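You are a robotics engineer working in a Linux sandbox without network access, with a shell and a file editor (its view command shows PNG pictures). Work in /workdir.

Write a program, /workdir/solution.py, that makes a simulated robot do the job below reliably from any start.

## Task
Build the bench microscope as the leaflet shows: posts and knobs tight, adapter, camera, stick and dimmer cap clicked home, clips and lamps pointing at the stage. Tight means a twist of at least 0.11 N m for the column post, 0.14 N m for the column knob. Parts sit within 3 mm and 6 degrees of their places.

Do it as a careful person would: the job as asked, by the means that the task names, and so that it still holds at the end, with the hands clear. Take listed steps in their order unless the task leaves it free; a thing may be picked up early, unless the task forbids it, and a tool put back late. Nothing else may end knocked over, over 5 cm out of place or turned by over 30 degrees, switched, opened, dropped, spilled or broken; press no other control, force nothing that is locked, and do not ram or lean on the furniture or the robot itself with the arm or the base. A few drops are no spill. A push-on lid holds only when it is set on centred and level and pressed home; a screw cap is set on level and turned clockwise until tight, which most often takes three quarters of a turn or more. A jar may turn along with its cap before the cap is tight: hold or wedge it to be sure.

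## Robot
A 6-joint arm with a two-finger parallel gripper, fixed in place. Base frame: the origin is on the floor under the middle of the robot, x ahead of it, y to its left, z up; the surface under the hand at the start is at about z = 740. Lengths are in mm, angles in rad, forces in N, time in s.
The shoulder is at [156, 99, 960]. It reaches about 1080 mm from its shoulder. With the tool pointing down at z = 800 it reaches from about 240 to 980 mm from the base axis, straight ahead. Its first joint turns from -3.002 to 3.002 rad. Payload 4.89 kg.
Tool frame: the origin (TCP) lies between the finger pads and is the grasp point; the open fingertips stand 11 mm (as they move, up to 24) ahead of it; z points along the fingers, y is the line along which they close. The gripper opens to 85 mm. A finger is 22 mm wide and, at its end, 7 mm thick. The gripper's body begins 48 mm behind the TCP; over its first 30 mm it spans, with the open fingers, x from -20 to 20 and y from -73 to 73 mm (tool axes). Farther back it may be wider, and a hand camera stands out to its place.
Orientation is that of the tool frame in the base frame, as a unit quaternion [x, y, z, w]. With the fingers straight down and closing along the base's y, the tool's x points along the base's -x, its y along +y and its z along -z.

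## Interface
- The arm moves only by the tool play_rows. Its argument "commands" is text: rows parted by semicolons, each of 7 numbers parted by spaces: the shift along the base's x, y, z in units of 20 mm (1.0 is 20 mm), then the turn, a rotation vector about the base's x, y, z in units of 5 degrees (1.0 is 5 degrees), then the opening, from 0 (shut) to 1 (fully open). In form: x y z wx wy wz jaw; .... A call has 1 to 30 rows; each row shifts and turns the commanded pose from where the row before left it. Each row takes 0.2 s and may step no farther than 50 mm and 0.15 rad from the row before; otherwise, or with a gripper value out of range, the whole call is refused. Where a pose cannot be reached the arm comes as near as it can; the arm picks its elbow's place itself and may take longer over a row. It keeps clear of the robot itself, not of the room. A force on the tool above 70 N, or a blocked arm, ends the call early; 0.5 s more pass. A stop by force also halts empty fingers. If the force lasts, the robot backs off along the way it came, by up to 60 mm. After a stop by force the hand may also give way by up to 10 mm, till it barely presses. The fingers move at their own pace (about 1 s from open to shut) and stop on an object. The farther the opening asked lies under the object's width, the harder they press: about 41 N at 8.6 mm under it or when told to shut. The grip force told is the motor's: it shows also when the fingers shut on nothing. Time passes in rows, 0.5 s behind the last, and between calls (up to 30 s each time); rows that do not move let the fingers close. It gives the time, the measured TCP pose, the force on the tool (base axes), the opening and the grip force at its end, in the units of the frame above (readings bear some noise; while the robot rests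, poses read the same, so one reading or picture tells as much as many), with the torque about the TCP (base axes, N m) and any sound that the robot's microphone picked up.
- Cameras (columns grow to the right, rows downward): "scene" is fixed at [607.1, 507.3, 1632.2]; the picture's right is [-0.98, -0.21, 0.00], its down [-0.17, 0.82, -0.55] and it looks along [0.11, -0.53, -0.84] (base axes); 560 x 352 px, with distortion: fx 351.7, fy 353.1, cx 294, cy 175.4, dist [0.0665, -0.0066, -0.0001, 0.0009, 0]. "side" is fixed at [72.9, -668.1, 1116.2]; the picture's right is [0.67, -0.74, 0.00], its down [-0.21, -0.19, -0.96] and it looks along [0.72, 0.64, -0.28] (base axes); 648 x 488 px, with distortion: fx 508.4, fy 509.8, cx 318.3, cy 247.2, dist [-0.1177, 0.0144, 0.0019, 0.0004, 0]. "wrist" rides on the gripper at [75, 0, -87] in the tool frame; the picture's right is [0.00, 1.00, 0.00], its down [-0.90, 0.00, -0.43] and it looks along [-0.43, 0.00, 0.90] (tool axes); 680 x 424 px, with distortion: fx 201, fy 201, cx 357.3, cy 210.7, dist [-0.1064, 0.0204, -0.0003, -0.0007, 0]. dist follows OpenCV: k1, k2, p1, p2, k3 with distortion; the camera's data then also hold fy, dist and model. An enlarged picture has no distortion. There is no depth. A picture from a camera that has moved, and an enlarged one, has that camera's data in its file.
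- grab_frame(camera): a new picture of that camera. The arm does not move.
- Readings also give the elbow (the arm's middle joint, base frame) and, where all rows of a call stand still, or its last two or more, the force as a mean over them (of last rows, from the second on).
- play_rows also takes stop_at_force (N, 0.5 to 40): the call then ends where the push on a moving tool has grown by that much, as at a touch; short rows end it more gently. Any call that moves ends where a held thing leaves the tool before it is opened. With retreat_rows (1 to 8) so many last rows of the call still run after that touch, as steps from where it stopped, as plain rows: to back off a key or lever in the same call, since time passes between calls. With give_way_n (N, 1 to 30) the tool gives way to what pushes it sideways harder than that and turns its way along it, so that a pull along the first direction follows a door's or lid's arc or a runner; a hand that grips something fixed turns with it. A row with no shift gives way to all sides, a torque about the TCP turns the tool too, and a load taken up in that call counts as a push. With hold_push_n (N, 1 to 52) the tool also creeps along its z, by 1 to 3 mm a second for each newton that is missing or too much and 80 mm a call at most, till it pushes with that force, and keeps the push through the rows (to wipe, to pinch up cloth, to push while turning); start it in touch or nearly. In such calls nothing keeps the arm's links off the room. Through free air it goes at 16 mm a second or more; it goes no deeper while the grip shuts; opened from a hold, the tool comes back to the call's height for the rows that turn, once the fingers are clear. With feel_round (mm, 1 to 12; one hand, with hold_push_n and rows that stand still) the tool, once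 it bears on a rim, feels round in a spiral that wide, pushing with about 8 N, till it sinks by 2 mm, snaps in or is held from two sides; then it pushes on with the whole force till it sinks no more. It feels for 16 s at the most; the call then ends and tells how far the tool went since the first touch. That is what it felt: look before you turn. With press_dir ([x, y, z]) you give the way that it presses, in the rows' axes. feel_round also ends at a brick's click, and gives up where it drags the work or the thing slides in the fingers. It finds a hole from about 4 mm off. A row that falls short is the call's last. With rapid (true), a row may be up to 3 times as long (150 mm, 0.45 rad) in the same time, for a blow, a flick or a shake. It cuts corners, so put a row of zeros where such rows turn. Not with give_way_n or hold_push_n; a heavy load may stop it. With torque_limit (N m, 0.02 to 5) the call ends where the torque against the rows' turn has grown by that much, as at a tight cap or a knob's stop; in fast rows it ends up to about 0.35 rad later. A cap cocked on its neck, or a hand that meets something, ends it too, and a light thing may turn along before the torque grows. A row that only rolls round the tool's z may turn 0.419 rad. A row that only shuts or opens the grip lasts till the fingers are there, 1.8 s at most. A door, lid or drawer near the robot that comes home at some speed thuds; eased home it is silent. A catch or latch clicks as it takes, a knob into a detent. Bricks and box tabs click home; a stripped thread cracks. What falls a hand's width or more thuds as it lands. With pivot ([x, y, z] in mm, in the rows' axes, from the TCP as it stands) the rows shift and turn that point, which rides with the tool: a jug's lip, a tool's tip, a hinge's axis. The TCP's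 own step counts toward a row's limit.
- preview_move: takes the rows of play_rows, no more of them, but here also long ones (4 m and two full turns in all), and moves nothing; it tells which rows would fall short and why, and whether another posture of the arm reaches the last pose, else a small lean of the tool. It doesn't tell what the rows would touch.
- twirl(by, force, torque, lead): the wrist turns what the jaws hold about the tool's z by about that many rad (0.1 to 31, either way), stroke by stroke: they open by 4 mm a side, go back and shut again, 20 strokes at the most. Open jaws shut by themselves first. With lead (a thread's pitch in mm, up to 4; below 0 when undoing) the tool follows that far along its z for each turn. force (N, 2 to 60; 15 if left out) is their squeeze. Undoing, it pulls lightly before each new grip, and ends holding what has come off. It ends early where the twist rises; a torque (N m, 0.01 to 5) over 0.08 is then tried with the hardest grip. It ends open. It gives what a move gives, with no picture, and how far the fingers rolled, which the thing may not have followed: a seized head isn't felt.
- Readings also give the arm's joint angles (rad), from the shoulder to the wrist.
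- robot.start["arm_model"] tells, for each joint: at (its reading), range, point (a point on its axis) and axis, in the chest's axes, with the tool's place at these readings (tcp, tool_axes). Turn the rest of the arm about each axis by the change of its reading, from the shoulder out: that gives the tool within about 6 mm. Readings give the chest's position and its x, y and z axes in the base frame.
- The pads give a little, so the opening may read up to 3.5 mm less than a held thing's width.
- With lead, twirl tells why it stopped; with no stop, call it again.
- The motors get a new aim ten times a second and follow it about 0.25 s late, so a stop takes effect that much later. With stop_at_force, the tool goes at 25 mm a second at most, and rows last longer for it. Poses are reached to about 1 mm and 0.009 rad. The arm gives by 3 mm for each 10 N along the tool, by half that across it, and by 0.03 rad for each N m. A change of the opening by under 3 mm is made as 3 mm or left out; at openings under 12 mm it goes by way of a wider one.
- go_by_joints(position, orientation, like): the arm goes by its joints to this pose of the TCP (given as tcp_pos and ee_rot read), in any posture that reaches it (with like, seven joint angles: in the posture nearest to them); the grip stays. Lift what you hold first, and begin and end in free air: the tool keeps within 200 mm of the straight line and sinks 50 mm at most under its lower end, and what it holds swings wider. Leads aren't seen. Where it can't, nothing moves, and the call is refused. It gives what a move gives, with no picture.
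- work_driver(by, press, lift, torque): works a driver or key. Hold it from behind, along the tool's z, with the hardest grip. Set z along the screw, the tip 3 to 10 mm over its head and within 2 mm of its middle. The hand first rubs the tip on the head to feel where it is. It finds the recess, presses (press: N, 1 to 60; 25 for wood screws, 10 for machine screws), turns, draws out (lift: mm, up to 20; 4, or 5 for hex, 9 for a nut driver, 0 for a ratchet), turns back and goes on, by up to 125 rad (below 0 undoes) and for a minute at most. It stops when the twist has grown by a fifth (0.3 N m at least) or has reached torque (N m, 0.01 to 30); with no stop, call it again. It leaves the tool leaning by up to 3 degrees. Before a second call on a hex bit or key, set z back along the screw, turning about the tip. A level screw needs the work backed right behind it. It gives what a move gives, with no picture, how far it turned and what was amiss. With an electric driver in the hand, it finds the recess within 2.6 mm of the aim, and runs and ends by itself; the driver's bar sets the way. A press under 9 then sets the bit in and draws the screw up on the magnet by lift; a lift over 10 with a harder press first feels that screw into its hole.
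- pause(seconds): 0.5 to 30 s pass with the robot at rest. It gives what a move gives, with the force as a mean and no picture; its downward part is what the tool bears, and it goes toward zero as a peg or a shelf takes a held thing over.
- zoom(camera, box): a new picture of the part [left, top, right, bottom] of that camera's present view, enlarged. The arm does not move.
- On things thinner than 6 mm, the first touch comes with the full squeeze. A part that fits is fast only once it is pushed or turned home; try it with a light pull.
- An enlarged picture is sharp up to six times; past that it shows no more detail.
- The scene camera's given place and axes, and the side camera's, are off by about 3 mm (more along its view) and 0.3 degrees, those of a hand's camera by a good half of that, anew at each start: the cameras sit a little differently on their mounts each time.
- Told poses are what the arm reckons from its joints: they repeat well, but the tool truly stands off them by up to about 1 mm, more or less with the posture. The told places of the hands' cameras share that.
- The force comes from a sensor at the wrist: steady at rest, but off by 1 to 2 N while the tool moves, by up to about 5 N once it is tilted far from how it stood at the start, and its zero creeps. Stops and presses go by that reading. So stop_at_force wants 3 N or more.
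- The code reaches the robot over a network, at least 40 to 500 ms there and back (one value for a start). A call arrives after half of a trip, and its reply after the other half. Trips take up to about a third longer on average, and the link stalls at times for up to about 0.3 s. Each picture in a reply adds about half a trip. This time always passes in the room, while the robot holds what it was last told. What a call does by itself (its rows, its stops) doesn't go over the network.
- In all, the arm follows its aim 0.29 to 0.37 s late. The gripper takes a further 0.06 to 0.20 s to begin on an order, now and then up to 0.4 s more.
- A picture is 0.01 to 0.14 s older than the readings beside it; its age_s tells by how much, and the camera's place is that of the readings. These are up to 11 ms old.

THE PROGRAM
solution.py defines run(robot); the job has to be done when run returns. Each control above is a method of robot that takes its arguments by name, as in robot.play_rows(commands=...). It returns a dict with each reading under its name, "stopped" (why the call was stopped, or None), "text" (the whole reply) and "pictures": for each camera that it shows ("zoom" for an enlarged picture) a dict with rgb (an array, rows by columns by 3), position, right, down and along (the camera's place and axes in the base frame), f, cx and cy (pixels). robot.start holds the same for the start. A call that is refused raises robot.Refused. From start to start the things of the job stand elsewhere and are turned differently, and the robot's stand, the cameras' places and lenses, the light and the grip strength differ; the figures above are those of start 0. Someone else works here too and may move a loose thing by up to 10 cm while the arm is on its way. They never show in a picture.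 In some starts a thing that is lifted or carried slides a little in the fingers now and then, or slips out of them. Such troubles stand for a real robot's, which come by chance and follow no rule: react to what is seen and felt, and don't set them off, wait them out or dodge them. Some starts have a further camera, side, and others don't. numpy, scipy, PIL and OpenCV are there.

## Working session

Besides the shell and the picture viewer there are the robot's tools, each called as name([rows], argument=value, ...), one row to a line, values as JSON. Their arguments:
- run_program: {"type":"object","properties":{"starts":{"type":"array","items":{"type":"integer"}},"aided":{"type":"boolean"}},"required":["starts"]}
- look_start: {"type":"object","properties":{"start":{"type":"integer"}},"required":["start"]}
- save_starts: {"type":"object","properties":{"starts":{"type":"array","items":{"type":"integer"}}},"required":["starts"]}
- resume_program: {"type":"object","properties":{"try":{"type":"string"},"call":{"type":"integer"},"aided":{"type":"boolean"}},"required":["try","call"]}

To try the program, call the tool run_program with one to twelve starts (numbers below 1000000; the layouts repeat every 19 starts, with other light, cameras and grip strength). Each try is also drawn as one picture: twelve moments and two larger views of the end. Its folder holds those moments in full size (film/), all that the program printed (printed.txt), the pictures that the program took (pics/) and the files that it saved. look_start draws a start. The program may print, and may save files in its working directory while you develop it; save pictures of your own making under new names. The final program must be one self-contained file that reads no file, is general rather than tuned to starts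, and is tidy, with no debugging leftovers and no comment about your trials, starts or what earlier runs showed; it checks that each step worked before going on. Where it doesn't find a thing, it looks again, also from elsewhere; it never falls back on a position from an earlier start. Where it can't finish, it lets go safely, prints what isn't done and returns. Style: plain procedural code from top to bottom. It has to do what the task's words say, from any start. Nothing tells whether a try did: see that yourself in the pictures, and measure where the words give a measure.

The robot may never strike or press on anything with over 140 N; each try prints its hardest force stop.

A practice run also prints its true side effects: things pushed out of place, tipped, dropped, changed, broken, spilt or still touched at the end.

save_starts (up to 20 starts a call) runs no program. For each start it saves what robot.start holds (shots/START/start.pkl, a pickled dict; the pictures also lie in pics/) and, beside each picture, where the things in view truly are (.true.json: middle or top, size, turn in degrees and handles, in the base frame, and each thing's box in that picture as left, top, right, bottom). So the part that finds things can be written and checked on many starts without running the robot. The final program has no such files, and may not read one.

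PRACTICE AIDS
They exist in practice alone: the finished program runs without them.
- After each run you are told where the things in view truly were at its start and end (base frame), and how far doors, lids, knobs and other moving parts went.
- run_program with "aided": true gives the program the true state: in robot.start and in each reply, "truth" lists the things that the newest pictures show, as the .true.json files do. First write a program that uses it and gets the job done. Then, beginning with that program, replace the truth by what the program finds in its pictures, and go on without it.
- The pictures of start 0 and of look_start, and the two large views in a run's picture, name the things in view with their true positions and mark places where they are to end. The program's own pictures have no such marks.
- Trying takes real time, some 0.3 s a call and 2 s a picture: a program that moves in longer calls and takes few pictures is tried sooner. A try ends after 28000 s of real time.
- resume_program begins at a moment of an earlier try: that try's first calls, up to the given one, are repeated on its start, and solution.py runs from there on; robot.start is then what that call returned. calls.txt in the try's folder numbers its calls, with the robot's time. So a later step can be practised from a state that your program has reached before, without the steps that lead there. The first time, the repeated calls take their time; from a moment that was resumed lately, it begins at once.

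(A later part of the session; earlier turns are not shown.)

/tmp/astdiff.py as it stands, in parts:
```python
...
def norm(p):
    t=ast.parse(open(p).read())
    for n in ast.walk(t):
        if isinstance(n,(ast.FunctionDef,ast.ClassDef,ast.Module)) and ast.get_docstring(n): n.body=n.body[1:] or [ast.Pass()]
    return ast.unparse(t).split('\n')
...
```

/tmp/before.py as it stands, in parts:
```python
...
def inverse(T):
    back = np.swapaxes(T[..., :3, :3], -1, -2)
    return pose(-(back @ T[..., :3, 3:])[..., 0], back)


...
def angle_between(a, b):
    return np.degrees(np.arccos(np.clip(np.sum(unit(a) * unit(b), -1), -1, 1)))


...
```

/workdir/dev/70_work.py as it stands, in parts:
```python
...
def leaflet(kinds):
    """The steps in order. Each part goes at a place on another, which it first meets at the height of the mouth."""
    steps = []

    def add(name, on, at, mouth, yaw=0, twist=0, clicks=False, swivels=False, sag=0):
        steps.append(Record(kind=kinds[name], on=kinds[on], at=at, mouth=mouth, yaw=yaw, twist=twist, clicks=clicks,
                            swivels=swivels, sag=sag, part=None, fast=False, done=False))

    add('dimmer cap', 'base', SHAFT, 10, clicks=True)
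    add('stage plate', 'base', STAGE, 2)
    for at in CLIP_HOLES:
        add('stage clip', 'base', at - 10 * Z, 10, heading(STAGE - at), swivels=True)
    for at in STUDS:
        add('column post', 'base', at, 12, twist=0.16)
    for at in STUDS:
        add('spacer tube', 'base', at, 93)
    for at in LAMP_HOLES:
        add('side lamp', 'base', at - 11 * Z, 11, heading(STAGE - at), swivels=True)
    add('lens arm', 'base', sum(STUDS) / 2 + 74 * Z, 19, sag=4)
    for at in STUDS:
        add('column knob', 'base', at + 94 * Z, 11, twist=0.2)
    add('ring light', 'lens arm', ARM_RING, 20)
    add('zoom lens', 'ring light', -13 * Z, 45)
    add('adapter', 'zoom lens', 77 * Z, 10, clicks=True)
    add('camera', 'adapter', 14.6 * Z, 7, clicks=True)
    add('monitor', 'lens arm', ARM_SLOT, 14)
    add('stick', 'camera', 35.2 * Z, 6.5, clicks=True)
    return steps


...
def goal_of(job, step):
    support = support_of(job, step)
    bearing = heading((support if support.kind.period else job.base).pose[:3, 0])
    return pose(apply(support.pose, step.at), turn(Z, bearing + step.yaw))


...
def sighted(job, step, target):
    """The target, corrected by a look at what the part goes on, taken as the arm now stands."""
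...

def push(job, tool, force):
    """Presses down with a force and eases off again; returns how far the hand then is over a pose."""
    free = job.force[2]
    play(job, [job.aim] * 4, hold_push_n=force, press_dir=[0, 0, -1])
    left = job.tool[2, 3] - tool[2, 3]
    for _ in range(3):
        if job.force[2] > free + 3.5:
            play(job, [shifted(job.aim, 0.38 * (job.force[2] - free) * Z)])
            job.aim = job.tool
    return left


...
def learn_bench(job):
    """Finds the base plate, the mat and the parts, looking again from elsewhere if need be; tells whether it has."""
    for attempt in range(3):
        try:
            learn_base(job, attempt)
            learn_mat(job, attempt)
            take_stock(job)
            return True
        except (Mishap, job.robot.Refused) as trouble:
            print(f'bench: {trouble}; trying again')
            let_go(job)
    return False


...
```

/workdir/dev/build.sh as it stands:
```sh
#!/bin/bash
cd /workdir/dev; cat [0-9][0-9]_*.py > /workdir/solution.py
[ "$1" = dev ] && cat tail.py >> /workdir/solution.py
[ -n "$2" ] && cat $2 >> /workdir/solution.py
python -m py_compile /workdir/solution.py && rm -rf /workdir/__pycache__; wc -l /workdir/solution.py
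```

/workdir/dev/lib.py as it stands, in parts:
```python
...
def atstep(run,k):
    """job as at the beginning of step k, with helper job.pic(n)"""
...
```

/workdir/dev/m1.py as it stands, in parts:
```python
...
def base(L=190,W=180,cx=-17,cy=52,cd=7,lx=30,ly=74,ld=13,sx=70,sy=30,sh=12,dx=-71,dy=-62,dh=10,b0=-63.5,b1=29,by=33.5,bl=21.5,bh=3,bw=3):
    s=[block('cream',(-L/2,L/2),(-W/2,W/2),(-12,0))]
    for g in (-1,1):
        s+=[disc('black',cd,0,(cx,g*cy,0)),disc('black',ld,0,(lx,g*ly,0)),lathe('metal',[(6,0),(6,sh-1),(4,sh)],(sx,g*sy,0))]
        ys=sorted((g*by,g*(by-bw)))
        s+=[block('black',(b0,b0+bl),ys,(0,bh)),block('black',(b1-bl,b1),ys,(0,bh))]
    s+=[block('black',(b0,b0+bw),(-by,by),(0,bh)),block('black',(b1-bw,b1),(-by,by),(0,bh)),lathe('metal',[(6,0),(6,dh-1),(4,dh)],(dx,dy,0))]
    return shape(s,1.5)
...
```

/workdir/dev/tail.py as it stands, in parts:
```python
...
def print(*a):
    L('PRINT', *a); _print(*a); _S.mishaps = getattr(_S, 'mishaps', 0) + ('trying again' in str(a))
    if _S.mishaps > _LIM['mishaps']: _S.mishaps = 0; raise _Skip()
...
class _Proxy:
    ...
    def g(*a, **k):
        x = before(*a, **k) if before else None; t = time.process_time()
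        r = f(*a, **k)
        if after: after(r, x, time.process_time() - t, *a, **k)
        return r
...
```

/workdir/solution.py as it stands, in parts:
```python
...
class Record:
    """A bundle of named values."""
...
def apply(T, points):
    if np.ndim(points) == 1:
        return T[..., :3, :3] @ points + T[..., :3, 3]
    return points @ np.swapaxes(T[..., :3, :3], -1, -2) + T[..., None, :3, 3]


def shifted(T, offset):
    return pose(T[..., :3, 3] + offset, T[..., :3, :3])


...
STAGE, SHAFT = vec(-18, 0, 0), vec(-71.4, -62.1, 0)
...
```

View /workdir/runs/042_start140/film.png

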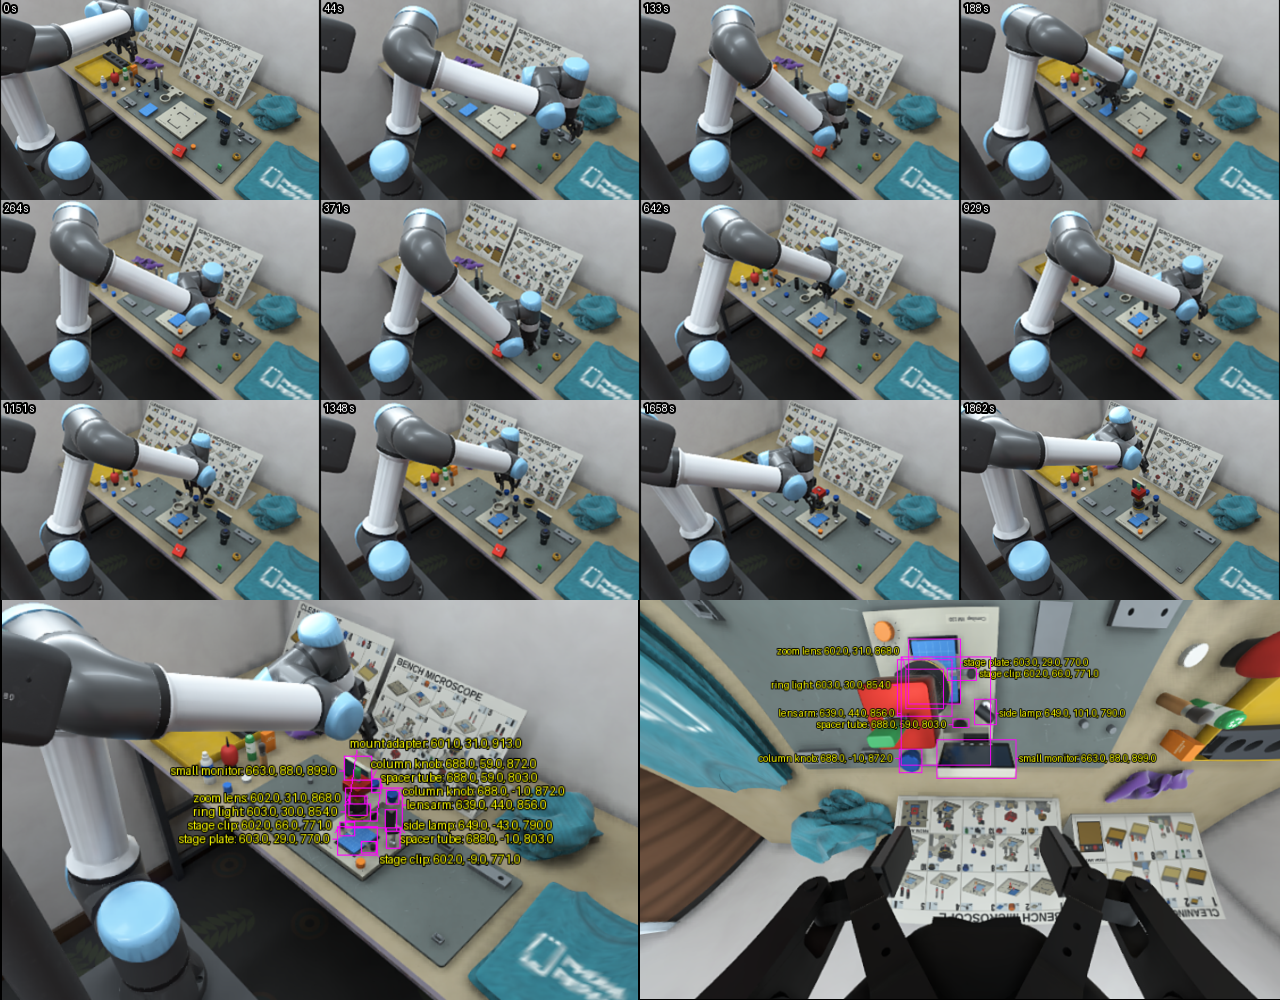

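```bash
cd /workdir/dev; export OMP_NUM_THREADS=1 OPENBLAS_NUM_THREADS=1
cat >> t13.py <<'E'
    for part,on,at in (('camera','adapter',14.6),('stick','camera',35.2)):
        rel=inverse(T[on].pose)@T[part].pose
        print('   SEAT',part,'on',on,(rel[:3,3]-at*Z).round(1),'|%.1f|'%np.linalg.norm(rel[:3,3]-at*Z),'tilt %.1f'%angle_between(rel[:3,2],Z),flush=True)
E
(timeout 550 python t13.py 042_start138 042_start139 042_start140 042_start141 > /tmp/a.txt 2>&1 &) ; timeout 550 python t13.py 042_start143 042_start144 042_start145 042_start146 042_start147 > /tmp/b.txt 2>&1; sleep 3; cat /tmp/a.txt /tmp/b.txt | grep -E '^1|light|adapter|camera|stick'
```

```text
138 base [ 0.4  0.1 -0. ] y-0.07 e0.67
   light [ 0.6 -0.5 -1.7] |1.9| t2.0 e0.71
   adapter [-0.2 -0.3 -1.1] |1.2| t0.7 e0.86
   camera [-0.9 -0.3 -1.3] |1.6| t1.3 e0.81
   stick [-2.6  0.  -1.4] |3.0| t1.4 e0.65
   SEAT camera on adapter [-0.2 -0.1 -0.2] |0.3| tilt 1.6
   SEAT stick on camera [-1.8  0.3  0. ] |1.9| tilt 2.7
139 base [1.1 0.5 0.1] y0.14 e0.68
   light [ 0.7  0.6 -2. ] |2.2| t2.9 e0.77
   adapter [ 0.4  0.3 -2.8] |2.9| t12.6 e0.69
   camera [-0.8  1.1 -2.1] |2.5| t1.2 e0.83
   stick [-1.6  1.3 -0.6] |2.2| t1.7 e0.65
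   SEAT camera on adapter [-0.3  1.6  0.6] |1.7| tilt 11.9
   SEAT stick on camera [0.  0.1 1.5] |1.5| tilt 0.6
140 base [0.4 0.5 0.2] y0.07 e0.67
   light [ 0.7  2.1 -2.1] |3.1| t2.2 e0.71
   adapter [-1.1  2.7 -1.6] |3.4| t1.0 e0.82
   camera [-1.5  2.6 -1.6] |3.4| t1.4 e0.79
   stick [-3.   2.7 -1.3] |4.2| t0.6 e0.69
   SEAT camera on adapter [ 0.2 -0.2 -0. ] |0.3| tilt 0.8
   SEAT stick on camera [-1.   0.2  0.3] |1.1| tilt 1.3
141 base [0.6 0.1 0.1] y0.05 e0.65
   light [ 0.4 -1.5 -1.9] |2.4| t2.1 e0.63
   adapter [ 0.6 -1.1  0.5] |1.4| t1.9 e0.85
   camera [-0.9 -1.7 -1.9] |2.7| t1.2 e0.81
   stick [-2.7 -1.7 -1.6] |3.5| t1.9 e0.62
   SEAT camera on adapter [-1.  -0.5 -2.4] |2.7| tilt 3.1
   SEAT stick on camera [-2.1  0.2  0.3] |2.1| tilt 3.1
143 base [1.1 0.5 0.3] y0.09 e0.66
   light [ 1.   0.8 -1.6] |2.0| t1.7 e0.75
   adapter [-0.2  1.2 -1. ] |1.5| t2.4 e0.92
   camera [-0.4  1.2 -1.4] |1.9| t1.3 e0.80
   stick [-1.6  1.2 -0.9] |2.2| t1.1 e0.69
   SEAT camera on adapter [ 0.2  0.1 -0.4] |0.5| tilt 3.1
   SEAT stick on camera [-0.5 -0.1  0.5] |0.8| tilt 0.1
144 base [ 0.5 -0.2  0.2] y-0.08 e0.65
   light [-0.4 -1.1 -1.7] |2.1| t2.2 e0.65
   adapter [-1.8 -1.6 -1.2] |2.7| t0.8 e0.81
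   camera [-2.2 -1.7 -1.4] |3.1| t1.4 e0.79
   stick [-2.9 -1.6 -0.7] |3.4| t2.7 e0.67
   SEAT camera on adapter [ 0.1 -0.2 -0.2] |0.3| tilt 0.8
   SEAT stick on camera [ 0.5 -0.1  0.8] |0.9| tilt 1.2
145 base [0.6 0.7 0.1] y0.17 e0.63
   light [ 1.2  0.  -1.8] |2.2| t1.3 e0.74
   adapter [ 0.9 -0.  -1.1] |1.4| t0.1 e0.83
   camera [ 0.  -0.1 -1.3] |1.3| t1.2 e0.81
   stick [-0.2  0.1 -0.6] |0.6| t2.2 e0.72
   SEAT camera on adapter [-0.4 -0.1 -0.2] |0.5| tilt 1.3
   SEAT stick on camera [0.7 0.2 0.7] |1.0| tilt 1.0
146 base [0.9 0.6 0.1] y0.20 e0.68
   light [ 0.5 -0.  -1.6] |1.7| t1.2 e0.73
   adapter [ 0.4  0.1 -0.7] |0.8| t0.8 e0.87
   camera [-0.6 -0.1 -0.9] |1.1| t1.0 e0.80
   stick [-0.9  0.1  0.1] |0.9| t1.8 e0.73
   SEAT camera on adapter [-0.7 -0.2 -0.2] |0.8| tilt 1.3
   SEAT stick on camera [0.6 0.1 1. ] |1.2| tilt 0.8
147 base [0.7 0.3 0.3] y0.06 e0.69
   light [ 1.7  0.4 -1.8] |2.5| t2.6 e0.82
   adapter [1.9 3.  2.5] |4.3| t7.4 e0.66
   camera [ 0.5  0.8 -2. ] |2.2| t1.0 e0.84
   stick [-0.7  0.7  0.2] |1.0| t1.8 e0.68
   SEAT camera on adapter [-1.3 -2.2 -4.2] |4.9| tilt 7.4
   SEAT stick on camera [-0.3 -0.1  2.3] |2.3| tilt 0.8
```

```bash
cd /workdir/runs; for r in 146 147 139; do echo "## $r"; cat 042_start$r/printed.txt; tail -75 042_start$r/calls.txt | cut -c1-150 | awk '{printf "%s | ", $0} END {print ""}' | cut -c1-3500; done
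```

```text
## 146
stage clip: the stage clip slipped out of the fingers; trying again
The microscope is built.
912 1853.6 s play_rows | 913 1855.2 s play_rows | 914 1856.6 s play_rows | 915 1858.8 s play_rows | 916 1860.8 s play_rows | 917 1861.0 s zoom | 918 1862.9 s play_rows | 919 1865.9 s play_rows | 920 1866.9 s play_rows | 921 1868.1 s play_rows | 922 1868.5 s zoom | 923 1868.8 s zoom | 924 1870.0 s play_rows | 925 1871.2 s play_rows | 926 1873.0 s play_rows | 927 1874.3 s play_rows | 928 1876.0 s play_rows | 929 1877.0 s play_rows | 930 1878.5 s play_rows | 931 1879.5 s play_rows | 932 1880.5 s play_rows | 933 1882.1 s play_rows | 934 1883.0 s play_rows | 935 1884.0 s play_rows | 936 1885.8 s play_rows | 937 1886.9 s play_rows | 938 1887.9 s play_rows | 939 1892.0 s play_rows | 940 1892.1 s zoom | 941 1895.1 s play_rows | 942 1895.3 s zoom | 943 1898.1 s play_rows | 944 1899.1 s play_rows | 945 1900.5 s play_rows | 946 1901.7 s play_rows | 947 1902.7 s play_rows | 948 1905.3 s play_rows | 949 1906.9 s play_rows | 950 1907.9 s play_rows | 951 1908.8 s play_rows | 952 1909.8 s play_rows | 953 1912.5 s play_rows | 954 1912.6 s zoom | 955 1915.7 s play_rows | 956 1915.8 s zoom | 957 1919.5 s play_rows | 958 1919.7 s zoom | 959 1922.4 s play_rows | 960 1922.5 s zoom | 961 1924.4 s play_rows | 962 1928.2 s play_rows | 963 1928.4 s zoom | 964 1930.4 s play_rows | 965 1933.4 s play_rows | 966 1933.5 s zoom | 967 1936.2 s play_rows | 968 1936.3 s zoom | 969 1937.6 s play_rows | 970 1940.6 s play_rows | 971 1940.7 s zoom | 972 1942.0 s play_rows | 973 1943.8 s play_rows | 974 1943.9 s zoom | 975 1945.0 s play_rows | 976 1947.7 s play_rows | 977 1947.9 s zoom | 978 1951.1 s play_rows | 979 1951.3 s zoom | 980 1953.7 s play_rows | 981 1953.9 s zoom | 982 1955.8 s play_rows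 | 983 1956.0 s zoom | 984 1959.0 s play_rows | 985 1959.2 s zoom | 986 1960.4 s play_rows | 
## 147
The microscope is built.
852 1833.0 s play_rows | 853 1834.9 s play_rows | 854 1836.6 s play_rows | 855 1838.2 s play_rows | 856 1840.5 s play_rows | 857 1842.6 s play_rows | 858 1842.8 s zoom | 859 1846.3 s play_rows | 860 1847.4 s play_rows | 861 1848.7 s play_rows | 862 1848.9 s zoom | 863 1849.4 s zoom | 864 1850.8 s play_rows | 865 1852.2 s play_rows | 866 1854.1 s play_rows | 867 1855.9 s play_rows | 868 1857.6 s play_rows | 869 1858.9 s play_rows | 870 1860.6 s play_rows | 871 1861.7 s play_rows | 872 1862.8 s play_rows | 873 1864.7 s play_rows | 874 1865.8 s play_rows | 875 1866.9 s play_rows | 876 1869.2 s play_rows | 877 1870.5 s play_rows | 878 1871.8 s play_rows | 879 1873.6 s play_rows | 880 1873.8 s zoom | 881 1876.0 s play_rows | 882 1876.3 s zoom | 883 1879.1 s play_rows | 884 1880.2 s play_rows | 885 1881.7 s play_rows | 886 1883.0 s play_rows | 887 1884.1 s play_rows | 888 1886.8 s play_rows | 889 1888.5 s play_rows | 890 1889.7 s play_rows | 891 1890.7 s play_rows | 892 1891.8 s play_rows | 893 1894.5 s play_rows | 894 1894.8 s zoom | 895 1897.4 s play_rows | 896 1897.6 s zoom | 897 1900.7 s play_rows | 898 1900.9 s zoom | 899 1903.1 s play_rows | 900 1903.3 s zoom | 901 1905.3 s play_rows | 902 1909.3 s play_rows | 903 1909.5 s zoom | 904 1911.1 s play_rows | 905 1914.2 s play_rows | 906 1914.4 s zoom | 907 1915.8 s play_rows | 908 1918.1 s play_rows | 909 1918.3 s zoom | 910 1919.8 s play_rows | 911 1922.9 s play_rows | 912 1923.1 s zoom | 913 1924.5 s play_rows | 914 1926.8 s play_rows | 915 1927.1 s zoom | 916 1929.9 s play_rows | 917 1930.1 s zoom | 918 1933.4 s play_rows | 919 1933.6 s zoom | 920 1936.4 s play_rows | 921 1936.7 s zoom | 922 1939.4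 s play_rows | 923 1939.6 s zoom | 924 1942.1 s play_rows | 925 1942.3 s zoom | 926 1943.7 s play_rows | 
## 139
The microscope is built.
836 1609.4 s play_rows | 837 1609.5 s zoom | 838 1611.3 s play_rows | 839 1611.4 s zoom | 840 1613.4 s play_rows | 841 1613.4 s zoom | 842 1617.2 s play_rows | 843 1617.2 s zoom | 844 1619.8 s play_rows | 845 1619.8 s zoom | 846 1622.2 s play_rows | 847 1622.2 s zoom | 848 1625.1 s play_rows | 849 1625.2 s zoom | 850 1627.0 s play_rows | 851 1630.1 s play_rows | 852 1631.2 s play_rows | 853 1632.9 s play_rows | 854 1634.5 s play_rows | 855 1636.0 s play_rows | 856 1638.1 s play_rows | 857 1640.0 s play_rows | 858 1640.1 s zoom | 859 1643.4 s play_rows | 860 1644.3 s play_rows | 861 1645.4 s play_rows | 862 1645.5 s zoom | 863 1645.7 s zoom | 864 1646.8 s play_rows | 865 1647.9 s play_rows | 866 1649.7 s play_rows | 867 1651.5 s play_rows | 868 1653.0 s play_rows | 869 1654.0 s play_rows | 870 1655.5 s play_rows | 871 1656.4 s play_rows | 872 1657.3 s play_rows | 873 1658.9 s play_rows | 874 1660.0 s play_rows | 875 1661.2 s play_rows | 876 1663.1 s play_rows | 877 1663.2 s zoom | 878 1665.7 s play_rows | 879 1665.8 s zoom | 880 1669.2 s play_rows | 881 1669.2 s zoom | 882 1671.2 s play_rows | 883 1671.2 s zoom | 884 1673.0 s play_rows | 885 1676.7 s play_rows | 886 1676.9 s zoom | 887 1678.3 s play_rows | 888 1681.2 s play_rows | 889 1681.3 s zoom | 890 1682.6 s play_rows | 891 1684.4 s play_rows | 892 1684.4 s zoom | 893 1685.6 s play_rows | 894 1688.5 s play_rows | 895 1688.5 s zoom | 896 1689.8 s play_rows | 897 1691.9 s play_rows | 898 1691.9 s zoom | 899 1692.9 s play_rows | 900 1695.6 s play_rows | 901 1695.7 s zoom | 902 1698.7 s play_rows | 903 1698.8 s zoom | 904 1701.3 s play_rows | 905 1701.4 s zoom | 906 1703.8 s play_rows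 | 907 1703.9 s zoom | 908 1706.0 s play_rows | 909 1706.1 s zoom | 910 1707.3 s play_rows | 
```

```bash
cd /workdir/runs; python3 -c "
import cv2,numpy as np
a=[cv2.imread('042_start%d/film.png'%n)[690:900,150:640] for n in (139,147)]
cv2.imwrite('/tmp/a.png',cv2.resize(np.hstack(a),None,fx=1.6,fy=1.6,interpolation=cv2.INTER_CUBIC))"; grep -h -A14 'STEP 18' 03[6-8]*/log.txt | grep -E "snap|pressed" | sed -E 's/^ *[0-9]+ c[0-9]+ p[0-9]+ +//' | cut -c1-130 | head -50
```

```text
play_rows {'hold_push_n': 20} [-19.4  -1.3 224.5] F [-2.8, 0.8, 17.8] w 16.8  ['snap']
play_rows {'hold_push_n': 20} [-17.6   2.4 225.5] F [-2.9, -0.6, 17.6] w 16.8  ['snap']
play_rows {'hold_push_n': 28} [-1.600e+01 -2.000e-01  2.255e+02] F [-5.7, -2.2, 26.7] w 16.8  ['snap']
play_rows {'hold_push_n': 20} [-19.6  -0.3 225.5] F [-3.4, 1.1, 17.5] w 16.8  ['snap']
play_rows {'hold_push_n': 28} [-18.3   1.5 226.1] F [-4.7, 0.6, 25.9] w 16.8  ['snap']
play_rows {'hold_push_n': 20} [-1.87e+01 -1.00e-01  2.25e+02] F [-4.6, 1.5, 19.0] w 16.8  ['snap']
play_rows {'hold_push_n': 20} [-20.   -3.  225.3] F [-2.3, 0.7, 17.7] w 8.0  ['snap']
play_rows {'hold_push_n': 28} [-17.8   0.5 224.5] F [-4.7, -0.6, 25.8] w 16.8  ['snap']
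play_rows {'hold_push_n': 20} [-19.7   2.7 225.5] F [-2.1, 0.2, 18.1] w 16.8  ['snap']
play_rows {'hold_push_n': 32} [-17.9  -1.8 244.4] F [-3.1, 3.7, 29.4] w 0.0  ['snap']
play_rows {'hold_push_n': 20} [-19.8  -1.1 224.1] F [-3.5, 1.0, 19.3] w 8.2  ['snap']
play_rows {'hold_push_n': 28} [-1.880e+01  1.000e-01  2.258e+02] F [-4.5, 2.3, 25.4] w 16.8  ['snap']
play_rows {'hold_push_n': 20} [-19.8  -2.9 225. ] F [-4.1, -0.8, 18.7] w 8.1  ['snap']
play_rows {'hold_push_n': 28} [-1.870e+01  2.000e-01  2.254e+02] F [-5.5, -0.4, 26.2] w 16.8  ['snap']
play_rows {'hold_push_n': 20} [-17.9  -0.4 225.1] F [-4.0, 1.3, 18.9] w 16.8  ['snap']
play_rows {'hold_push_n': 20} [-17.8   1.7 225.1] F [-4.3, -0.5, 18.3] w 16.7  ['snap']
play_rows {'hold_push_n': 20} [-19.2  -2.2 228.7] F [-2.9, 0.4, 18.6] w 8.1  ['snap']
play_rows {'hold_push_n': 28} [-19.6  -2.4 224.7] F [-5.0, 1.5, 26.0] w 16.8  ['snap']
play_rows {'hold_push_n': 20} [-17.1   2.1 225.7] F [-2.1, -1.1, 17.7] w 16.8  ['snap']
play_rows {'hold_push_n': 28} [-1.790e+01 -2.000e-01  2.259e+02] F [-5.8, 1.9, 25.0] w 16.8  ['snap']
play_rows {'hold_push_n': 20} [-19.5  -1.5 226.7] F [-1.5, 1.2, 19.3] w 16.7  ['snap']
play_rows {'hold_push_n': 28} [-17.6  -0.5 224.9] F [-4.6, 1.7, 25.6] w 16.8  ['snap']
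play_rows {'hold_push_n': 20} [-19.3   0.5 225.4] F [-3.8, 2.1, 16.9] w 8.0  ['snap']
play_rows {'hold_push_n': 20} [-19.3   1.9 225.3] F [-4.7, -0.4, 18.0] w 8.0  ['snap']
```

View /tmp/a.png

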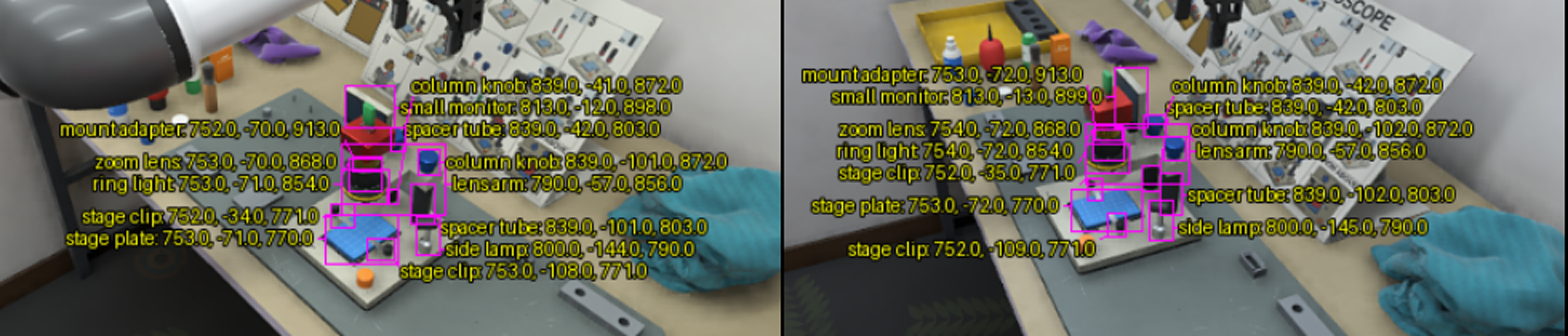

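```bash
cd /workdir/dev; export OMP_NUM_THREADS=1 OPENBLAS_NUM_THREADS=1
cat > t14.py <<'E'
"""offset of each part of the stack from the stage's axis, from the dev logs"""
import re,glob,sys,numpy as np
rows=[]
for f in sorted(sum([glob.glob('/workdir/runs/%s*/log.txt'%p) for p in sys.argv[1:]],[])):
    t=open(f).read(); parts=re.split(r'== STEP (\d+)',t); S={int(parts[i]):parts[i+1] for i in range(1,len(parts),2)}
    if not all(k in S for k in range(11,19)): continue
    def last(k):
        m=re.findall(r'inspect True \S+ \((\S+) (\S+) (\S+) t\S+ y\S+\) moved \S+ misfit',S[k]); return np.array(m[-1],float) if m else np.full(3,np.nan)
    def sight(k):
        m=re.findall(r'sighted \S+ \S+ \[(.*?)\]',S[k]); return np.array(m[-1].split(),float)
    pecks=[len(re.findall(r"'stop_at_force': 7",S[k])) for k in range(13,19)]
    try: r=[(last(11)+last(12))/2-(68,0,0)]+[last(k)-(-18,0,0) for k in (13,14,15,16,18)]; s=[sight(k) for k in (11,13,14,15,16,18)]
    except IndexError: continue
    rows.append((np.array(r),np.array(s)))
    print(f.split('/')[-2][-3:],'y',' '.join('%5.1f'%v[1] for v in r),' x',' '.join('%5.1f'%v[0] for v in r),' sighted y',' '.join('%4.1f'%v[1] for v in s),' pecks',pecks)
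R=np.array([r for r,s in rows]); ok=~np.isnan(R).any((1,2)); R=R[ok]
for k,n in enumerate(['ring','lens','adapter','camera','stick']):
    for a in (1,0):
        inc=R[:,k+1,a]-R[:,k,a]; p=np.polyfit(R[:,k,a],inc,1)
        print(n,'xy'[a],'support %.1f+-%.1f  step %.1f+-%.1f  slope %.2f'%(R[:,k,a].mean(),R[:,k,a].std(),inc.mean(),inc.std(),p[0]))
E
python t14.py 035 036 037 038
```

```text
t88 y   0.2  -0.2   0.2  -0.2  -0.6  -0.7  x   0.5  -0.1   0.2   0.3   0.1  -1.4  sighted y -0.1 -0.1 -0.2 -0.2 -0.4  0.2  pecks [0, 0, 0, 0, 0, 0]
t89 y   0.0   0.8   0.4   0.5   0.9  -0.0  x   0.4   0.1   1.0   1.0   0.9  -0.7  sighted y  0.2  0.3 -0.1 -0.0  0.1 -0.8  pecks [0, 0, 0, 0, 0, 0]
t90 y   0.2  -0.5  -1.2  -0.9  -1.1  -0.9  x   1.2   0.4   0.6   0.5   0.8  -0.3  sighted y -0.0 -0.4 -0.1 -0.0 -0.2 -0.2  pecks [0, 0, 0, 0, 0, 0]
t91 y   0.2   0.6   0.5   0.1   0.3   0.4  x   0.7   0.3   0.4  -0.3   0.0  -1.4  sighted y  0.1  0.0 -0.0 -0.3 -0.0  0.1  pecks [1, 0, 0, 0, 0, 0]
t92 y   0.3   1.3   2.0   1.8   0.1   1.3  x   0.5  -0.2   0.5   0.4   0.1  -1.1  sighted y  0.3 -0.0  0.2 -0.2 -0.0 -0.6  pecks [0, 0, 0, 0, 0, 0]
t93 y   0.1  -0.4   0.1  -0.3  -0.2  -0.3  x   1.2   1.0   0.8   0.3   0.6  -0.4  sighted y -0.2  0.1  0.2 -0.5 -0.0 -0.2  pecks [0, 0, 0, 0, 0, 0]
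t94 y  -0.5  -0.2  -0.2  -1.5  -1.2  -1.4  x   1.5   1.0   1.0   1.0   0.4  -1.1  sighted y -0.5  0.1 -0.2 -0.5 -0.1 -0.4  pecks [0, 0, 0, 0, 0, 0]
t95 y   0.7   0.5   0.5   1.4   1.4   1.7  x   0.8   0.0  -0.2  -0.5  -0.5  -1.5  sighted y  0.3 -0.1 -0.2  0.2 -0.1 -0.2  pecks [0, 0, 0, 0, 0, 0]
t96 y   0.7   0.8   1.4   1.6   0.9   1.1  x   0.5   0.5   0.8   0.3   0.1  -1.4  sighted y  0.2  0.2 -0.1 -0.3  0.7 -0.5  pecks [5, 0, 0, 3, 0, 0]
t97 y   0.8   1.1   2.6   2.0   1.7   2.2  x   0.7   0.1   0.2   1.0   1.3  -0.3  sighted y  0.5 -0.0 -0.0 -0.5  0.2 -0.1  pecks [0, 0, 0, 0, 0, 1]
100 y  -0.3  -0.0  -0.3  -0.7  -1.0  -1.6  x   0.6   0.0  -0.7  -0.9  -0.5  -1.9  sighted y -0.2 -0.1  0.1 -0.4  0.0 -0.5  pecks [0, 0, 0, 0, 0, 0]
101 y   1.4   2.4   2.6   3.6   3.3   3.5  x   0.7   0.1   1.2   0.7   1.1  -0.5  sighted y  0.7 -0.1  0.1 -0.2  0.0  0.6  pecks [0, 0, 0, 0, 0, 0]
102 y  -0.2   0.0  -0.1  -0.3   0.4  -0.3  x   0.5   1.7   1.6   1.2   0.8  -0.7  sighted y -0.2  0.4  0.2 -0.3  0.0  0.7  pecks [5, 0, 0, 0, 0, 0]
103 y   0.5   0.2   0.7  -0.0   1.0   0.3  x   0.3  -0.3  -0.9  -0.7  -1.2  -2.2  sighted y  0.4  0.2 -0.0 -0.6  0.1  0.7  pecks [0, 0, 0, 0, 0, 0]
104 y  -1.0  -1.5  -1.2  -2.2  -2.2  -2.8  x   0.4  -0.2  -0.6  -0.5  -1.7  -2.7  sighted y -0.6 -0.1  0.0 -0.1 -0.1  0.6  pecks [18, 0, 0, 0, 0, 0]
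105 y   0.4   0.5   1.3   1.6   1.5   1.5  x   0.2   0.3   0.3  -0.3   0.0  -1.2  sighted y  0.3  0.0  0.0 -0.1 -0.0  0.3  pecks [0, 0, 0, 0, 0, 0]
106 y   0.1   0.6   0.7  -0.2  -0.3   0.5  x   0.3   0.2  -0.1  -0.2   0.1  -1.8  sighted y -0.0  0.2 -0.1 -0.3 -0.0  0.0  pecks [0, 0, 0, 0, 0, 0]
107 y  -0.1  -0.0  -0.8  -1.4  -2.2  -2.4  x   0.5  -0.6  -0.8  -1.5  -1.6  -2.3  sighted y -0.2 -0.1 -0.2 -0.3 -0.6 -0.2  pecks [0, 0, 0, 0, 0, 0]
t98 y   0.9   1.9   2.0   2.2   1.8   2.2  x   0.7   0.6   0.5   0.4   1.0  -0.6  sighted y  0.3  0.0 -0.0 -0.3 -0.6 -0.1  pecks [0, 0, 0, 0, 0, 0]
t99 y   0.3   0.6   0.8   0.3   1.0   0.6  x   0.8  -0.2  -0.1   1.2   1.3   0.0  sighted y  0.2 -0.1  0.0 -0.3 -0.2 -0.2  pecks [0, 0, 0, 0, 0, 0]
109 y  -0.2   0.3   0.5   0.1  -0.2  -0.7  x   0.8  -0.3  -0.1  -0.3   0.4  -0.9  sighted y -0.0  0.0 -0.1 -0.3 -0.3 -0.1  pecks [0, 0, 0, 0, 0, 0]
110 y   1.2   1.7   2.4   3.2   3.8   4.0  x   0.8   0.5   0.3  -0.4  -0.4  -2.2  sighted y  0.7  0.2  0.1  0.1  0.0  0.2  pecks [0, 0, 0, 0, 0, 1]
111 y   0.0   0.7   0.7   0.1  -1.2  -1.9  x   0.8  -0.1  -0.2  -0.2   0.6  -0.5  sighted y  0.0  0.3 -0.2 -0.3 -0.1 -0.5  pecks [0, 0, 0, 54, 0, 0]
113 y   0.2   0.4  -0.0   0.1   0.2  -0.8  x   0.7   0.2  -0.1  -0.2  -0.3  -1.7  sighted y -0.1  0.1 -0.4 -0.2  0.0 -0.9  pecks [0, 0, 0, 0, 0, 0]
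114 y   0.6   0.6   0.2   0.4  -0.2   0.2  x   0.5   0.0  -0.9  -0.3  -0.3  -1.6  sighted y  0.0  0.3 -0.3  0.1  0.1  0.0  pecks [0, 0, 0, 0, 0, 0]
115 y  -0.2  -0.4  -1.3  -2.0  -2.3  -1.9  x   0.7   0.5   0.0  -0.3  -0.3  -1.7  sighted y -0.2  0.2 -0.2 -0.1 -0.0 -1.0  pecks [0, 0, 0, 0, 0, 0]
116 y  -0.1   0.3   0.4   0.3   0.2   0.2  x   0.7  -0.4  -0.1  -0.5  -0.8  -1.8  sighted y -0.3  0.2 -0.2  0.0  0.2  0.3  pecks [0, 0, 0, 0, 0, 0]
117 y  -0.4  -0.3  -0.5  -0.8  -1.4  -0.7  x   0.9   0.6   0.9   0.3   0.5  -0.8  sighted y -0.3 -0.0 -0.3  0.0 -0.7  0.4  pecks [0, 0, 0, 0, 0, 0]
118 y   0.7   1.7   2.5   2.8   1.8   2.2  x   0.6  -0.8  -0.7  -1.3  -1.0  -2.1  sighted y  0.4  0.2  0.0 -0.4  0.0 -0.4  pecks [0, 0, 0, 0, 0, 0]
119 y   0.8   1.0   1.3   1.7   1.9   2.0  x   0.9   0.2   0.7   0.5   1.0  -0.8  sighted y  0.3  0.1 -0.0 -0.1  0.0  0.1  pecks [0, 0, 0, 0, 0, 0]
120 y  -0.2  -0.2  -0.4  -1.2  -1.7  -1.2  x   0.5  -0.6  -0.6  -0.2   0.0  -1.2  sighted y -0.2  0.3  0.1  0.1  0.0 -1.2  pecks [0, 0, 0, 0, 0, 0]
121 y   0.0  -0.7  -1.2  -1.5  -3.0  -2.3  x   0.6  -0.4  -1.2  -1.9  -1.5  -3.0  sighted y  0.1  0.1  0.1 -0.2 -0.0  0.5  pecks [0, 0, 0, 0, 0, 0]
122 y   0.8   1.5   2.2   1.6   1.4   3.4  x   0.8   0.1   1.1   1.8   1.6   0.3  sighted y  0.4  0.1 -0.1 -0.3  0.1 -0.1  pecks [0, 0, 0, 0, 0, 1]
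123 y   0.3   0.5   1.1   0.3   0.1   0.4  x   0.5  -0.2   0.0   0.7   0.1  -0.5  sighted y -0.0 -0.1 -0.1 -0.4  0.1  0.5  pecks [0, 0, 0, 0, 0, 0]
124 y  -0.6  -0.3  -0.8  -1.4  -1.8  -1.4  x   0.5   0.2   0.7   0.3   0.3  -1.2  sighted y -0.1 -0.0  0.0 -0.1 -0.0  0.3  pecks [18, 0, 0, 0, 0, 0]
125 y   0.0   0.6   0.8  -0.0   0.0  -0.2  x   0.9  -0.1  -0.5   0.2   0.7  -0.9  sighted y  0.1 -0.0 -0.0 -0.4 -0.1  0.5  pecks [0, 0, 0, 0, 0, 0]
126 y   0.6   1.1   1.5   2.0   1.4   1.7  x   0.6   0.5   0.5   0.0   0.4  -1.2  sighted y  0.4  0.1 -0.4 -0.4 -0.7 -0.6  pecks [0, 0, 0, 0, 0, 0]
127 y   1.1   1.5   2.7   2.9   1.8   2.4  x   1.0   0.1   0.1  -0.3   0.3  -1.1  sighted y  0.3  0.2 -0.1 -0.4 -0.2 -1.1  pecks [0, 0, 0, 0, 0, 0]
ring y support 0.3+-0.5  step 0.2+-0.4  slope 0.29
ring x support 0.7+-0.3  step -0.6+-0.4  slope -0.26
lens y support 0.5+-0.8  step 0.1+-0.5  slope 0.34
lens x support 0.1+-0.5  step 0.0+-0.5  slope 0.02
adapter y support 0.6+-1.2  step -0.2+-0.5  slope 0.21
adapter x support 0.1+-0.7  step -0.1+-0.5  slope -0.12
camera y support 0.4+-1.5  step -0.3+-0.6  slope -0.03
camera x support 0.0+-0.8  step 0.1+-0.4  slope -0.08
stick y support 0.2+-1.5  step 0.1+-0.6  slope 0.04
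stick x support 0.1+-0.8  step -1.3+-0.3  slope -0.15
```

```bash
cd /workdir/dev; export OMP_NUM_THREADS=1 OPENBLAS_NUM_THREADS=1
cat > t15.py <<'E'
import re,glob,sys,numpy as np
D={k:[] for k in (13,14,15,16)}
for f in sorted(sum([glob.glob('/workdir/runs/%s*/log.txt'%p) for p in sys.argv[1:]],[])):
    t=open(f).read(); parts=re.split(r'== STEP (\d+)',t); S={int(parts[i]):parts[i+1] for i in range(1,len(parts),2)}
    if not all(k in S for k in range(11,19)): continue
    for k in D:
        m=re.findall(r'sink (\S+) off \[(.*?)\] F \[(.*?)\]',S[k]); to=re.findall(r'to \((\S+) (\S+) ',S[k].split('sink ')[0])
        if not m: continue
        n=len(re.findall(r"'stop_at_force': 7",S[k])); pushes=len(re.findall(r"'hold_push_n': 9",S[k]))
        off=np.array(m[0][1].split(),float); aim=np.array(to[-1],float)-(-18,0)
        if n: print(f.split('/')[-2][-3:],k,'pecks',n,'aim',aim.round(1),[(a,b) for a,b,c in m])
        else: D[k].append([*aim,*off[:2],pushes])
for k,v in D.items():
    v=np.array(v); print(k,'aim',v[:,:2].mean(0).round(2),v[:,:2].std(0).round(2),'off',v[:,2:4].mean(0).round(2),v[:,2:4].std(0).round(2),'corr',[round(np.corrcoef(v[:,a],v[:,2+a])[0,1],2) for a in (0,1)],'pushes',v[:,4].mean().round(2))
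E
python t15.py 035 036 037 038; awk '/== STEP 13 /{p=1} /== STEP 14 /{p=0} p' ../runs/036_start104/log.txt | sed -E 's/^ *[0-9]+ c[0-9]+ p[0-9]+ +//' | cut -c1-130 | awk 'NR<16 || NR>30'
```

```text
t91 13 pecks 1 aim [0.9 0.7] [('True', '-0.2 -0.2 -0.3')]
t96 13 pecks 5 aim [0.3 0.7] [('True', ' 0.6 -0.6  0.4')]
t96 16 pecks 3 aim [0.3 1.6] [('True', '-0.4 -1.1  1.6')]
102 13 pecks 5 aim [ 0.  -0.8] [('True', '2.1 0.6 0. ')]
104 13 pecks 18 aim [-0.2 -1.3] [('False', '-1.6 -2.1 19. '), ('True', '-0.1  0.3 -0.2')]
111 16 pecks 54 aim [-0.2  0.1] [('False', '-1.5 -1.7  6. '), ('False', '-1.9 -2.1  6.1'), ('False', '-1.9 -1.5  6.3'), ('True', ' 0.3 -0.6  1.2')]
124 13 pecks 18 aim [ 0.4 -0.3] [('False', '-1.3 -2.  18.8'), ('True', ' 0.3 -0.2 -0.1')]
13 aim [0.35 0.13] [0.3  0.56] off [0.2  0.02] [0.39 0.35] corr [np.float64(-0.26), np.float64(-0.34)] pushes 0.03
14 aim [0.12 0.49] [0.48 0.8 ] off [ 0.14 -0.13] [0.31 0.4 ] corr [np.float64(0.07), np.float64(-0.12)] pushes 0.58
15 aim [0.13 0.64] [0.67 1.17] off [ 0.13 -0.32] [0.39 0.27] corr [np.float64(-0.44), np.float64(-0.0)] pushes 1.0
16 aim [0.04 0.4 ] [0.79 1.5 ] off [ 0.27 -0.23] [0.28 0.3 ] corr [np.float64(0.07), np.float64(-0.26)] pushes 1.0
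== STEP 13 ring light cpu 85 real 2101 mem 308
support True 0.66 (67.8 -2.0 73.1 t0 y-0) moved 2.6 
inspect True 0.73 (150.4 -63.1 -18.1 t0 y102) moved 0.6 
plan 4.8s cost 4.7 w58 lean 0 open 68/68 tilt 0/0 at [ 0.   0.  40.6] to (-18.2 -1.3 73.1 t0 y-30)
picked w 57.6 last look q0.82 s1.00 [-0.1  0.2 -0. ] err [-0.  0.  0.]
grip ok w 57.6 0.73 0.43 0.72 0.46 0.48 [-0.2 -0.1 -0.1] [-0.1 -0.3  0. ]
grip ok w 57.6 0.68 0.44 0.48 0.48 0.43 [-0.1 -0.1  0.2] [-0.1  0.  -0. ]
sighted e0.59 s0.42 [-0.2  0.4  0. ]
play_rows {'stop_at_force': 4.5} [-18.1  -0.9 133.2] F [-0.5, 0.3, 2.5] w 57.6 stopped in row 7: TOUCH; the commanded pos []
play_rows {'hold_push_n': 9} [-18.2  -0.8 132.8] F [-1.9, 1.0, 8.4] w 57.6  []
play_rows {'stop_at_force': 7} [-1.660e+01 -1.000e-01  1.329e+02] F [-0.7, 0.0, 2.2] w 57.6 stopped in row 11: TOUCH; the commande
play_rows {'stop_at_force': 7} [-20.4  -0.6 132.7] F [-0.5, 0.1, 2.2] w 57.6 stopped in row 12: TOUCH; the commanded po []
play_rows {'stop_at_force': 7} [-17.3   0.2 132.9] F [-0.6, -0.3, 2.4] w 57.6 stopped in row 11: TOUCH; the commanded po []
play_rows {'stop_at_force': 7} [-19.   -1.5 132.6] F [-0.4, 0.0, 2.5] w 57.6 stopped in row 12: TOUCH; the commanded po []
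play_rows {'stop_at_force': 7} [-19.2   0.6 132.8] F [-0.9, -0.3, 2.6] w 57.6 stopped in row 11: TOUCH; the commanded po []
grip ok w 57.6 0.75 0.70 0.51 0.46 0.49 [-0.1 -0.1 -0. ] [-0.1 -0.3 -0. ]
sighted e0.57 s0.39 [ 0.2 -0.1  0. ]
sink True off [-0.1  0.3 -0.2] F [-0.4 -0.1  1.3]
inspect True 0.84 (-18.2 -1.5 72.3 t0 y12) moved 0.8 misfit 0.0 -0.7 0.0 0.0
```

```bash
cd /workdir/dev; export OMP_NUM_THREADS=1 OPENBLAS_NUM_THREADS=1
cat > e.py <<'E'
import sys,io,contextlib
sys.argv=['x','035','036','037','038']
with contextlib.redirect_stdout(io.StringIO()): exec(open('t14.py').read())
for k,cap,xt,eta in ((0,0,0,1),(0.5,0.6,1,0.8),(0.5,0.6,1,0.5),(0.6,0.7,1,0.8),(0.6,0.7,1,0.5),(0.6,0.7,0.5,0.8),(0.8,0.8,1,0.8)):
    tot=[];err=[]
    for r in R:
        p=r[1,:2].copy()
        for j in (2,3,4):
            off=np.array([xt,0])-p; pull=off*min(k,cap/np.linalg.norm(off)); inc=r[j,:2]-r[j-1,:2]
            p=p+inc+eta*pull; err.append(np.linalg.norm(inc+pull))
        p=p+r[5,:2]-r[4,:2]-r[0,:2]; tot.append(np.hypot(np.linalg.norm(p),1.2))
    tot=np.array(tot); print(k,cap,xt,eta,'stick mean %.2f max %.2f over3 %d/%d'%(tot.mean(),tot.max(),(tot>3).sum(),len(tot)),'aim error mean %.2f max %.2f'%(np.mean(err),np.max(err)))
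E
python e.py
```

```text
0 0 0 1 stick mean 2.58 max 4.44 over3 8/38 aim error mean 0.65 max 1.73
0.5 0.6 1 0.8 stick mean 1.92 max 3.10 over3 2/38 aim error mean 0.76 max 2.19
0.5 0.6 1 0.5 stick mean 2.11 max 3.58 over3 4/38 aim error mean 0.77 max 2.28
0.6 0.7 1 0.8 stick mean 1.86 max 2.93 over3 0/38 aim error mean 0.80 max 2.21
0.6 0.7 1 0.5 stick mean 2.04 max 3.44 over3 2/38 aim error mean 0.82 max 2.38
0.6 0.7 0.5 0.8 stick mean 2.11 max 3.30 over3 2/38 aim error mean 0.77 max 2.18
0.8 0.8 1 0.8 stick mean 1.81 max 2.91 over3 0/38 aim error mean 0.86 max 2.26/workdir/dev/e.py:9: RuntimeWarning: invalid value encountered in scalar divide
  off=np.array([xt,0])-p; pull=off*min(k,cap/np.linalg.norm(off)); inc=r[j,:2]-r[j-1,:2]
```

```bash
cd /workdir/dev; export OMP_NUM_THREADS=1 OPENBLAS_NUM_THREADS=1
python - <<'E'
p='70_work.py'; s=open(p).read()
def rep(a,b):
    global s
    assert s.count(a)==1,a
    s=s.replace(a,b)
rep("""    def add(name, on, at, mouth, yaw=0, twist=0, clicks=False, swivels=False, sag=0):
        steps.append(Record(kind=kinds[name], on=kinds[on], at=at, mouth=mouth, yaw=yaw, twist=twist, clicks=clicks,
                            swivels=swivels, sag=sag, part=None, fast=False, done=False))
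""","""    def add(name, on, at, mouth, yaw=0, twist=0, clicks=False, swivels=False, stacks=False, sag=0):
        steps.append(Record(kind=kinds[name], on=kinds[on], at=at, mouth=mouth, yaw=yaw, twist=twist, clicks=clicks,
                            swivels=swivels, stacks=stacks, sag=sag, part=None, fast=False, done=False))
""")
rep("""    add('zoom lens', 'ring light', -13 * Z, 45)
    add('adapter', 'zoom lens', 77 * Z, 10, clicks=True)
    add('camera', 'adapter', 14.6 * Z, 7, clicks=True)
""","""    add('zoom lens', 'ring light', -13 * Z, 45, stacks=True)
    add('adapter', 'zoom lens', 77 * Z, 10, clicks=True, stacks=True)
    add('camera', 'adapter', 14.6 * Z, 7, clicks=True, stacks=True)
""")
rep("""def push(job, tool, force):
""",'''def centred(job, target):
    """The target, drawn a little toward the stage's axis, so that the play of the parts stacked there does not add up.

    It is drawn to just on the column's side of that axis, as the loaded lens arm leans the other way.
    """
    off = (apply(job.base.pose, STAGE + X) - target[:3, 3]) * (1, 1, 0)
    return shifted(target, 0.6 * off / max(np.linalg.norm(off) / 1.2, 1))


def push(job, tool, force):
''')
rep("""    for _ in range(3):
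        tool = sighted(job, step, plan.target) @ inverse(job.held.grip)
""","""    for attempt in range(3):
        target = sighted(job, step, plan.target)
        tool = (centred(job, target) if step.stacks and not attempt else target) @ inverse(job.held.grip)
""")
open(p,'w').write(s)
E
./build.sh; diff bak/v040/solution_final.py ../solution.py; awk 'length>120' ../solution.py | wc -l; grep -c "def centred" ../solution.py
cat > e.py <<'E'
from lib import *
job=atstep('037_start110',16)
for k in (14,15,16):
    st=job.steps[k]; g=goal_of(job,st); c=centred(job,g); print(st.kind.name,st.stacks,job.rel(g),job.rel(c),np.allclose(g[:3,:3],c[:3,:3]))
print([s.stacks for s in job.steps])
E
python e.py; mkdir -p bak/v041; cp [0-9][0-9]_*.py bak/v041/; cp ../solution.py bak/v041/solution_final.py
```

```text
2137 /workdir/solution.py
1707c1707
<     def add(name, on, at, mouth, yaw=0, twist=0, clicks=False, swivels=False, sag=0):
---
>     def add(name, on, at, mouth, yaw=0, twist=0, clicks=False, swivels=False, stacks=False, sag=0):
1709c1709
<                             swivels=swivels, sag=sag, part=None, fast=False, done=False))
---
>                             swivels=swivels, stacks=stacks, sag=sag, part=None, fast=False, done=False))
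1725,1727c1725,1727
<     add('zoom lens', 'ring light', -13 * Z, 45)
<     add('adapter', 'zoom lens', 77 * Z, 10, clicks=True)
<     add('camera', 'adapter', 14.6 * Z, 7, clicks=True)
---
>     add('zoom lens', 'ring light', -13 * Z, 45, stacks=True)
>     add('adapter', 'zoom lens', 77 * Z, 10, clicks=True, stacks=True)
>     add('camera', 'adapter', 14.6 * Z, 7, clicks=True, stacks=True)
1893a1894,1902
> def centred(job, target):
>     """The target, drawn a little toward the stage's axis, so that the play of the parts stacked there does not add up.
> 
>     It is drawn to just on the column's side of that axis, as the loaded lens arm leans the other way.
>     """
>     off = (apply(job.base.pose, STAGE + X) - target[:3, 3]) * (1, 1, 0)
>     return shifted(target, 0.6 * off / max(np.linalg.norm(off) / 1.2, 1))
> 
> 
1985,1986c1994,1996
<     for _ in range(3):
<         tool = sighted(job, step, plan.target) @ inverse(job.held.grip)
---
>     for attempt in range(3):
>         target = sighted(job, step, plan.target)
>         tool = (centred(job, target) if step.stacks and not attempt else target) @ inverse(job.held.grip)
0
1
zoom lens True (-17.5 1.7 59.7 t0.0 y-0) (-17.3 1.0 59.7 t0.0 y-0) True
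adapter True (-17.7 2.4 137.3 t0.0 y-0) (-17.5 1.7 137.3 t0.0 y-0) True
camera True (-18.4 3.2 151.2 t0.0 y-0) (-18.1 2.5 151.2 t0.0 y-0) True
[False, False, False, False, False, False, False, False, False, False, False, False, False, False, True, True, True, False, False]
```

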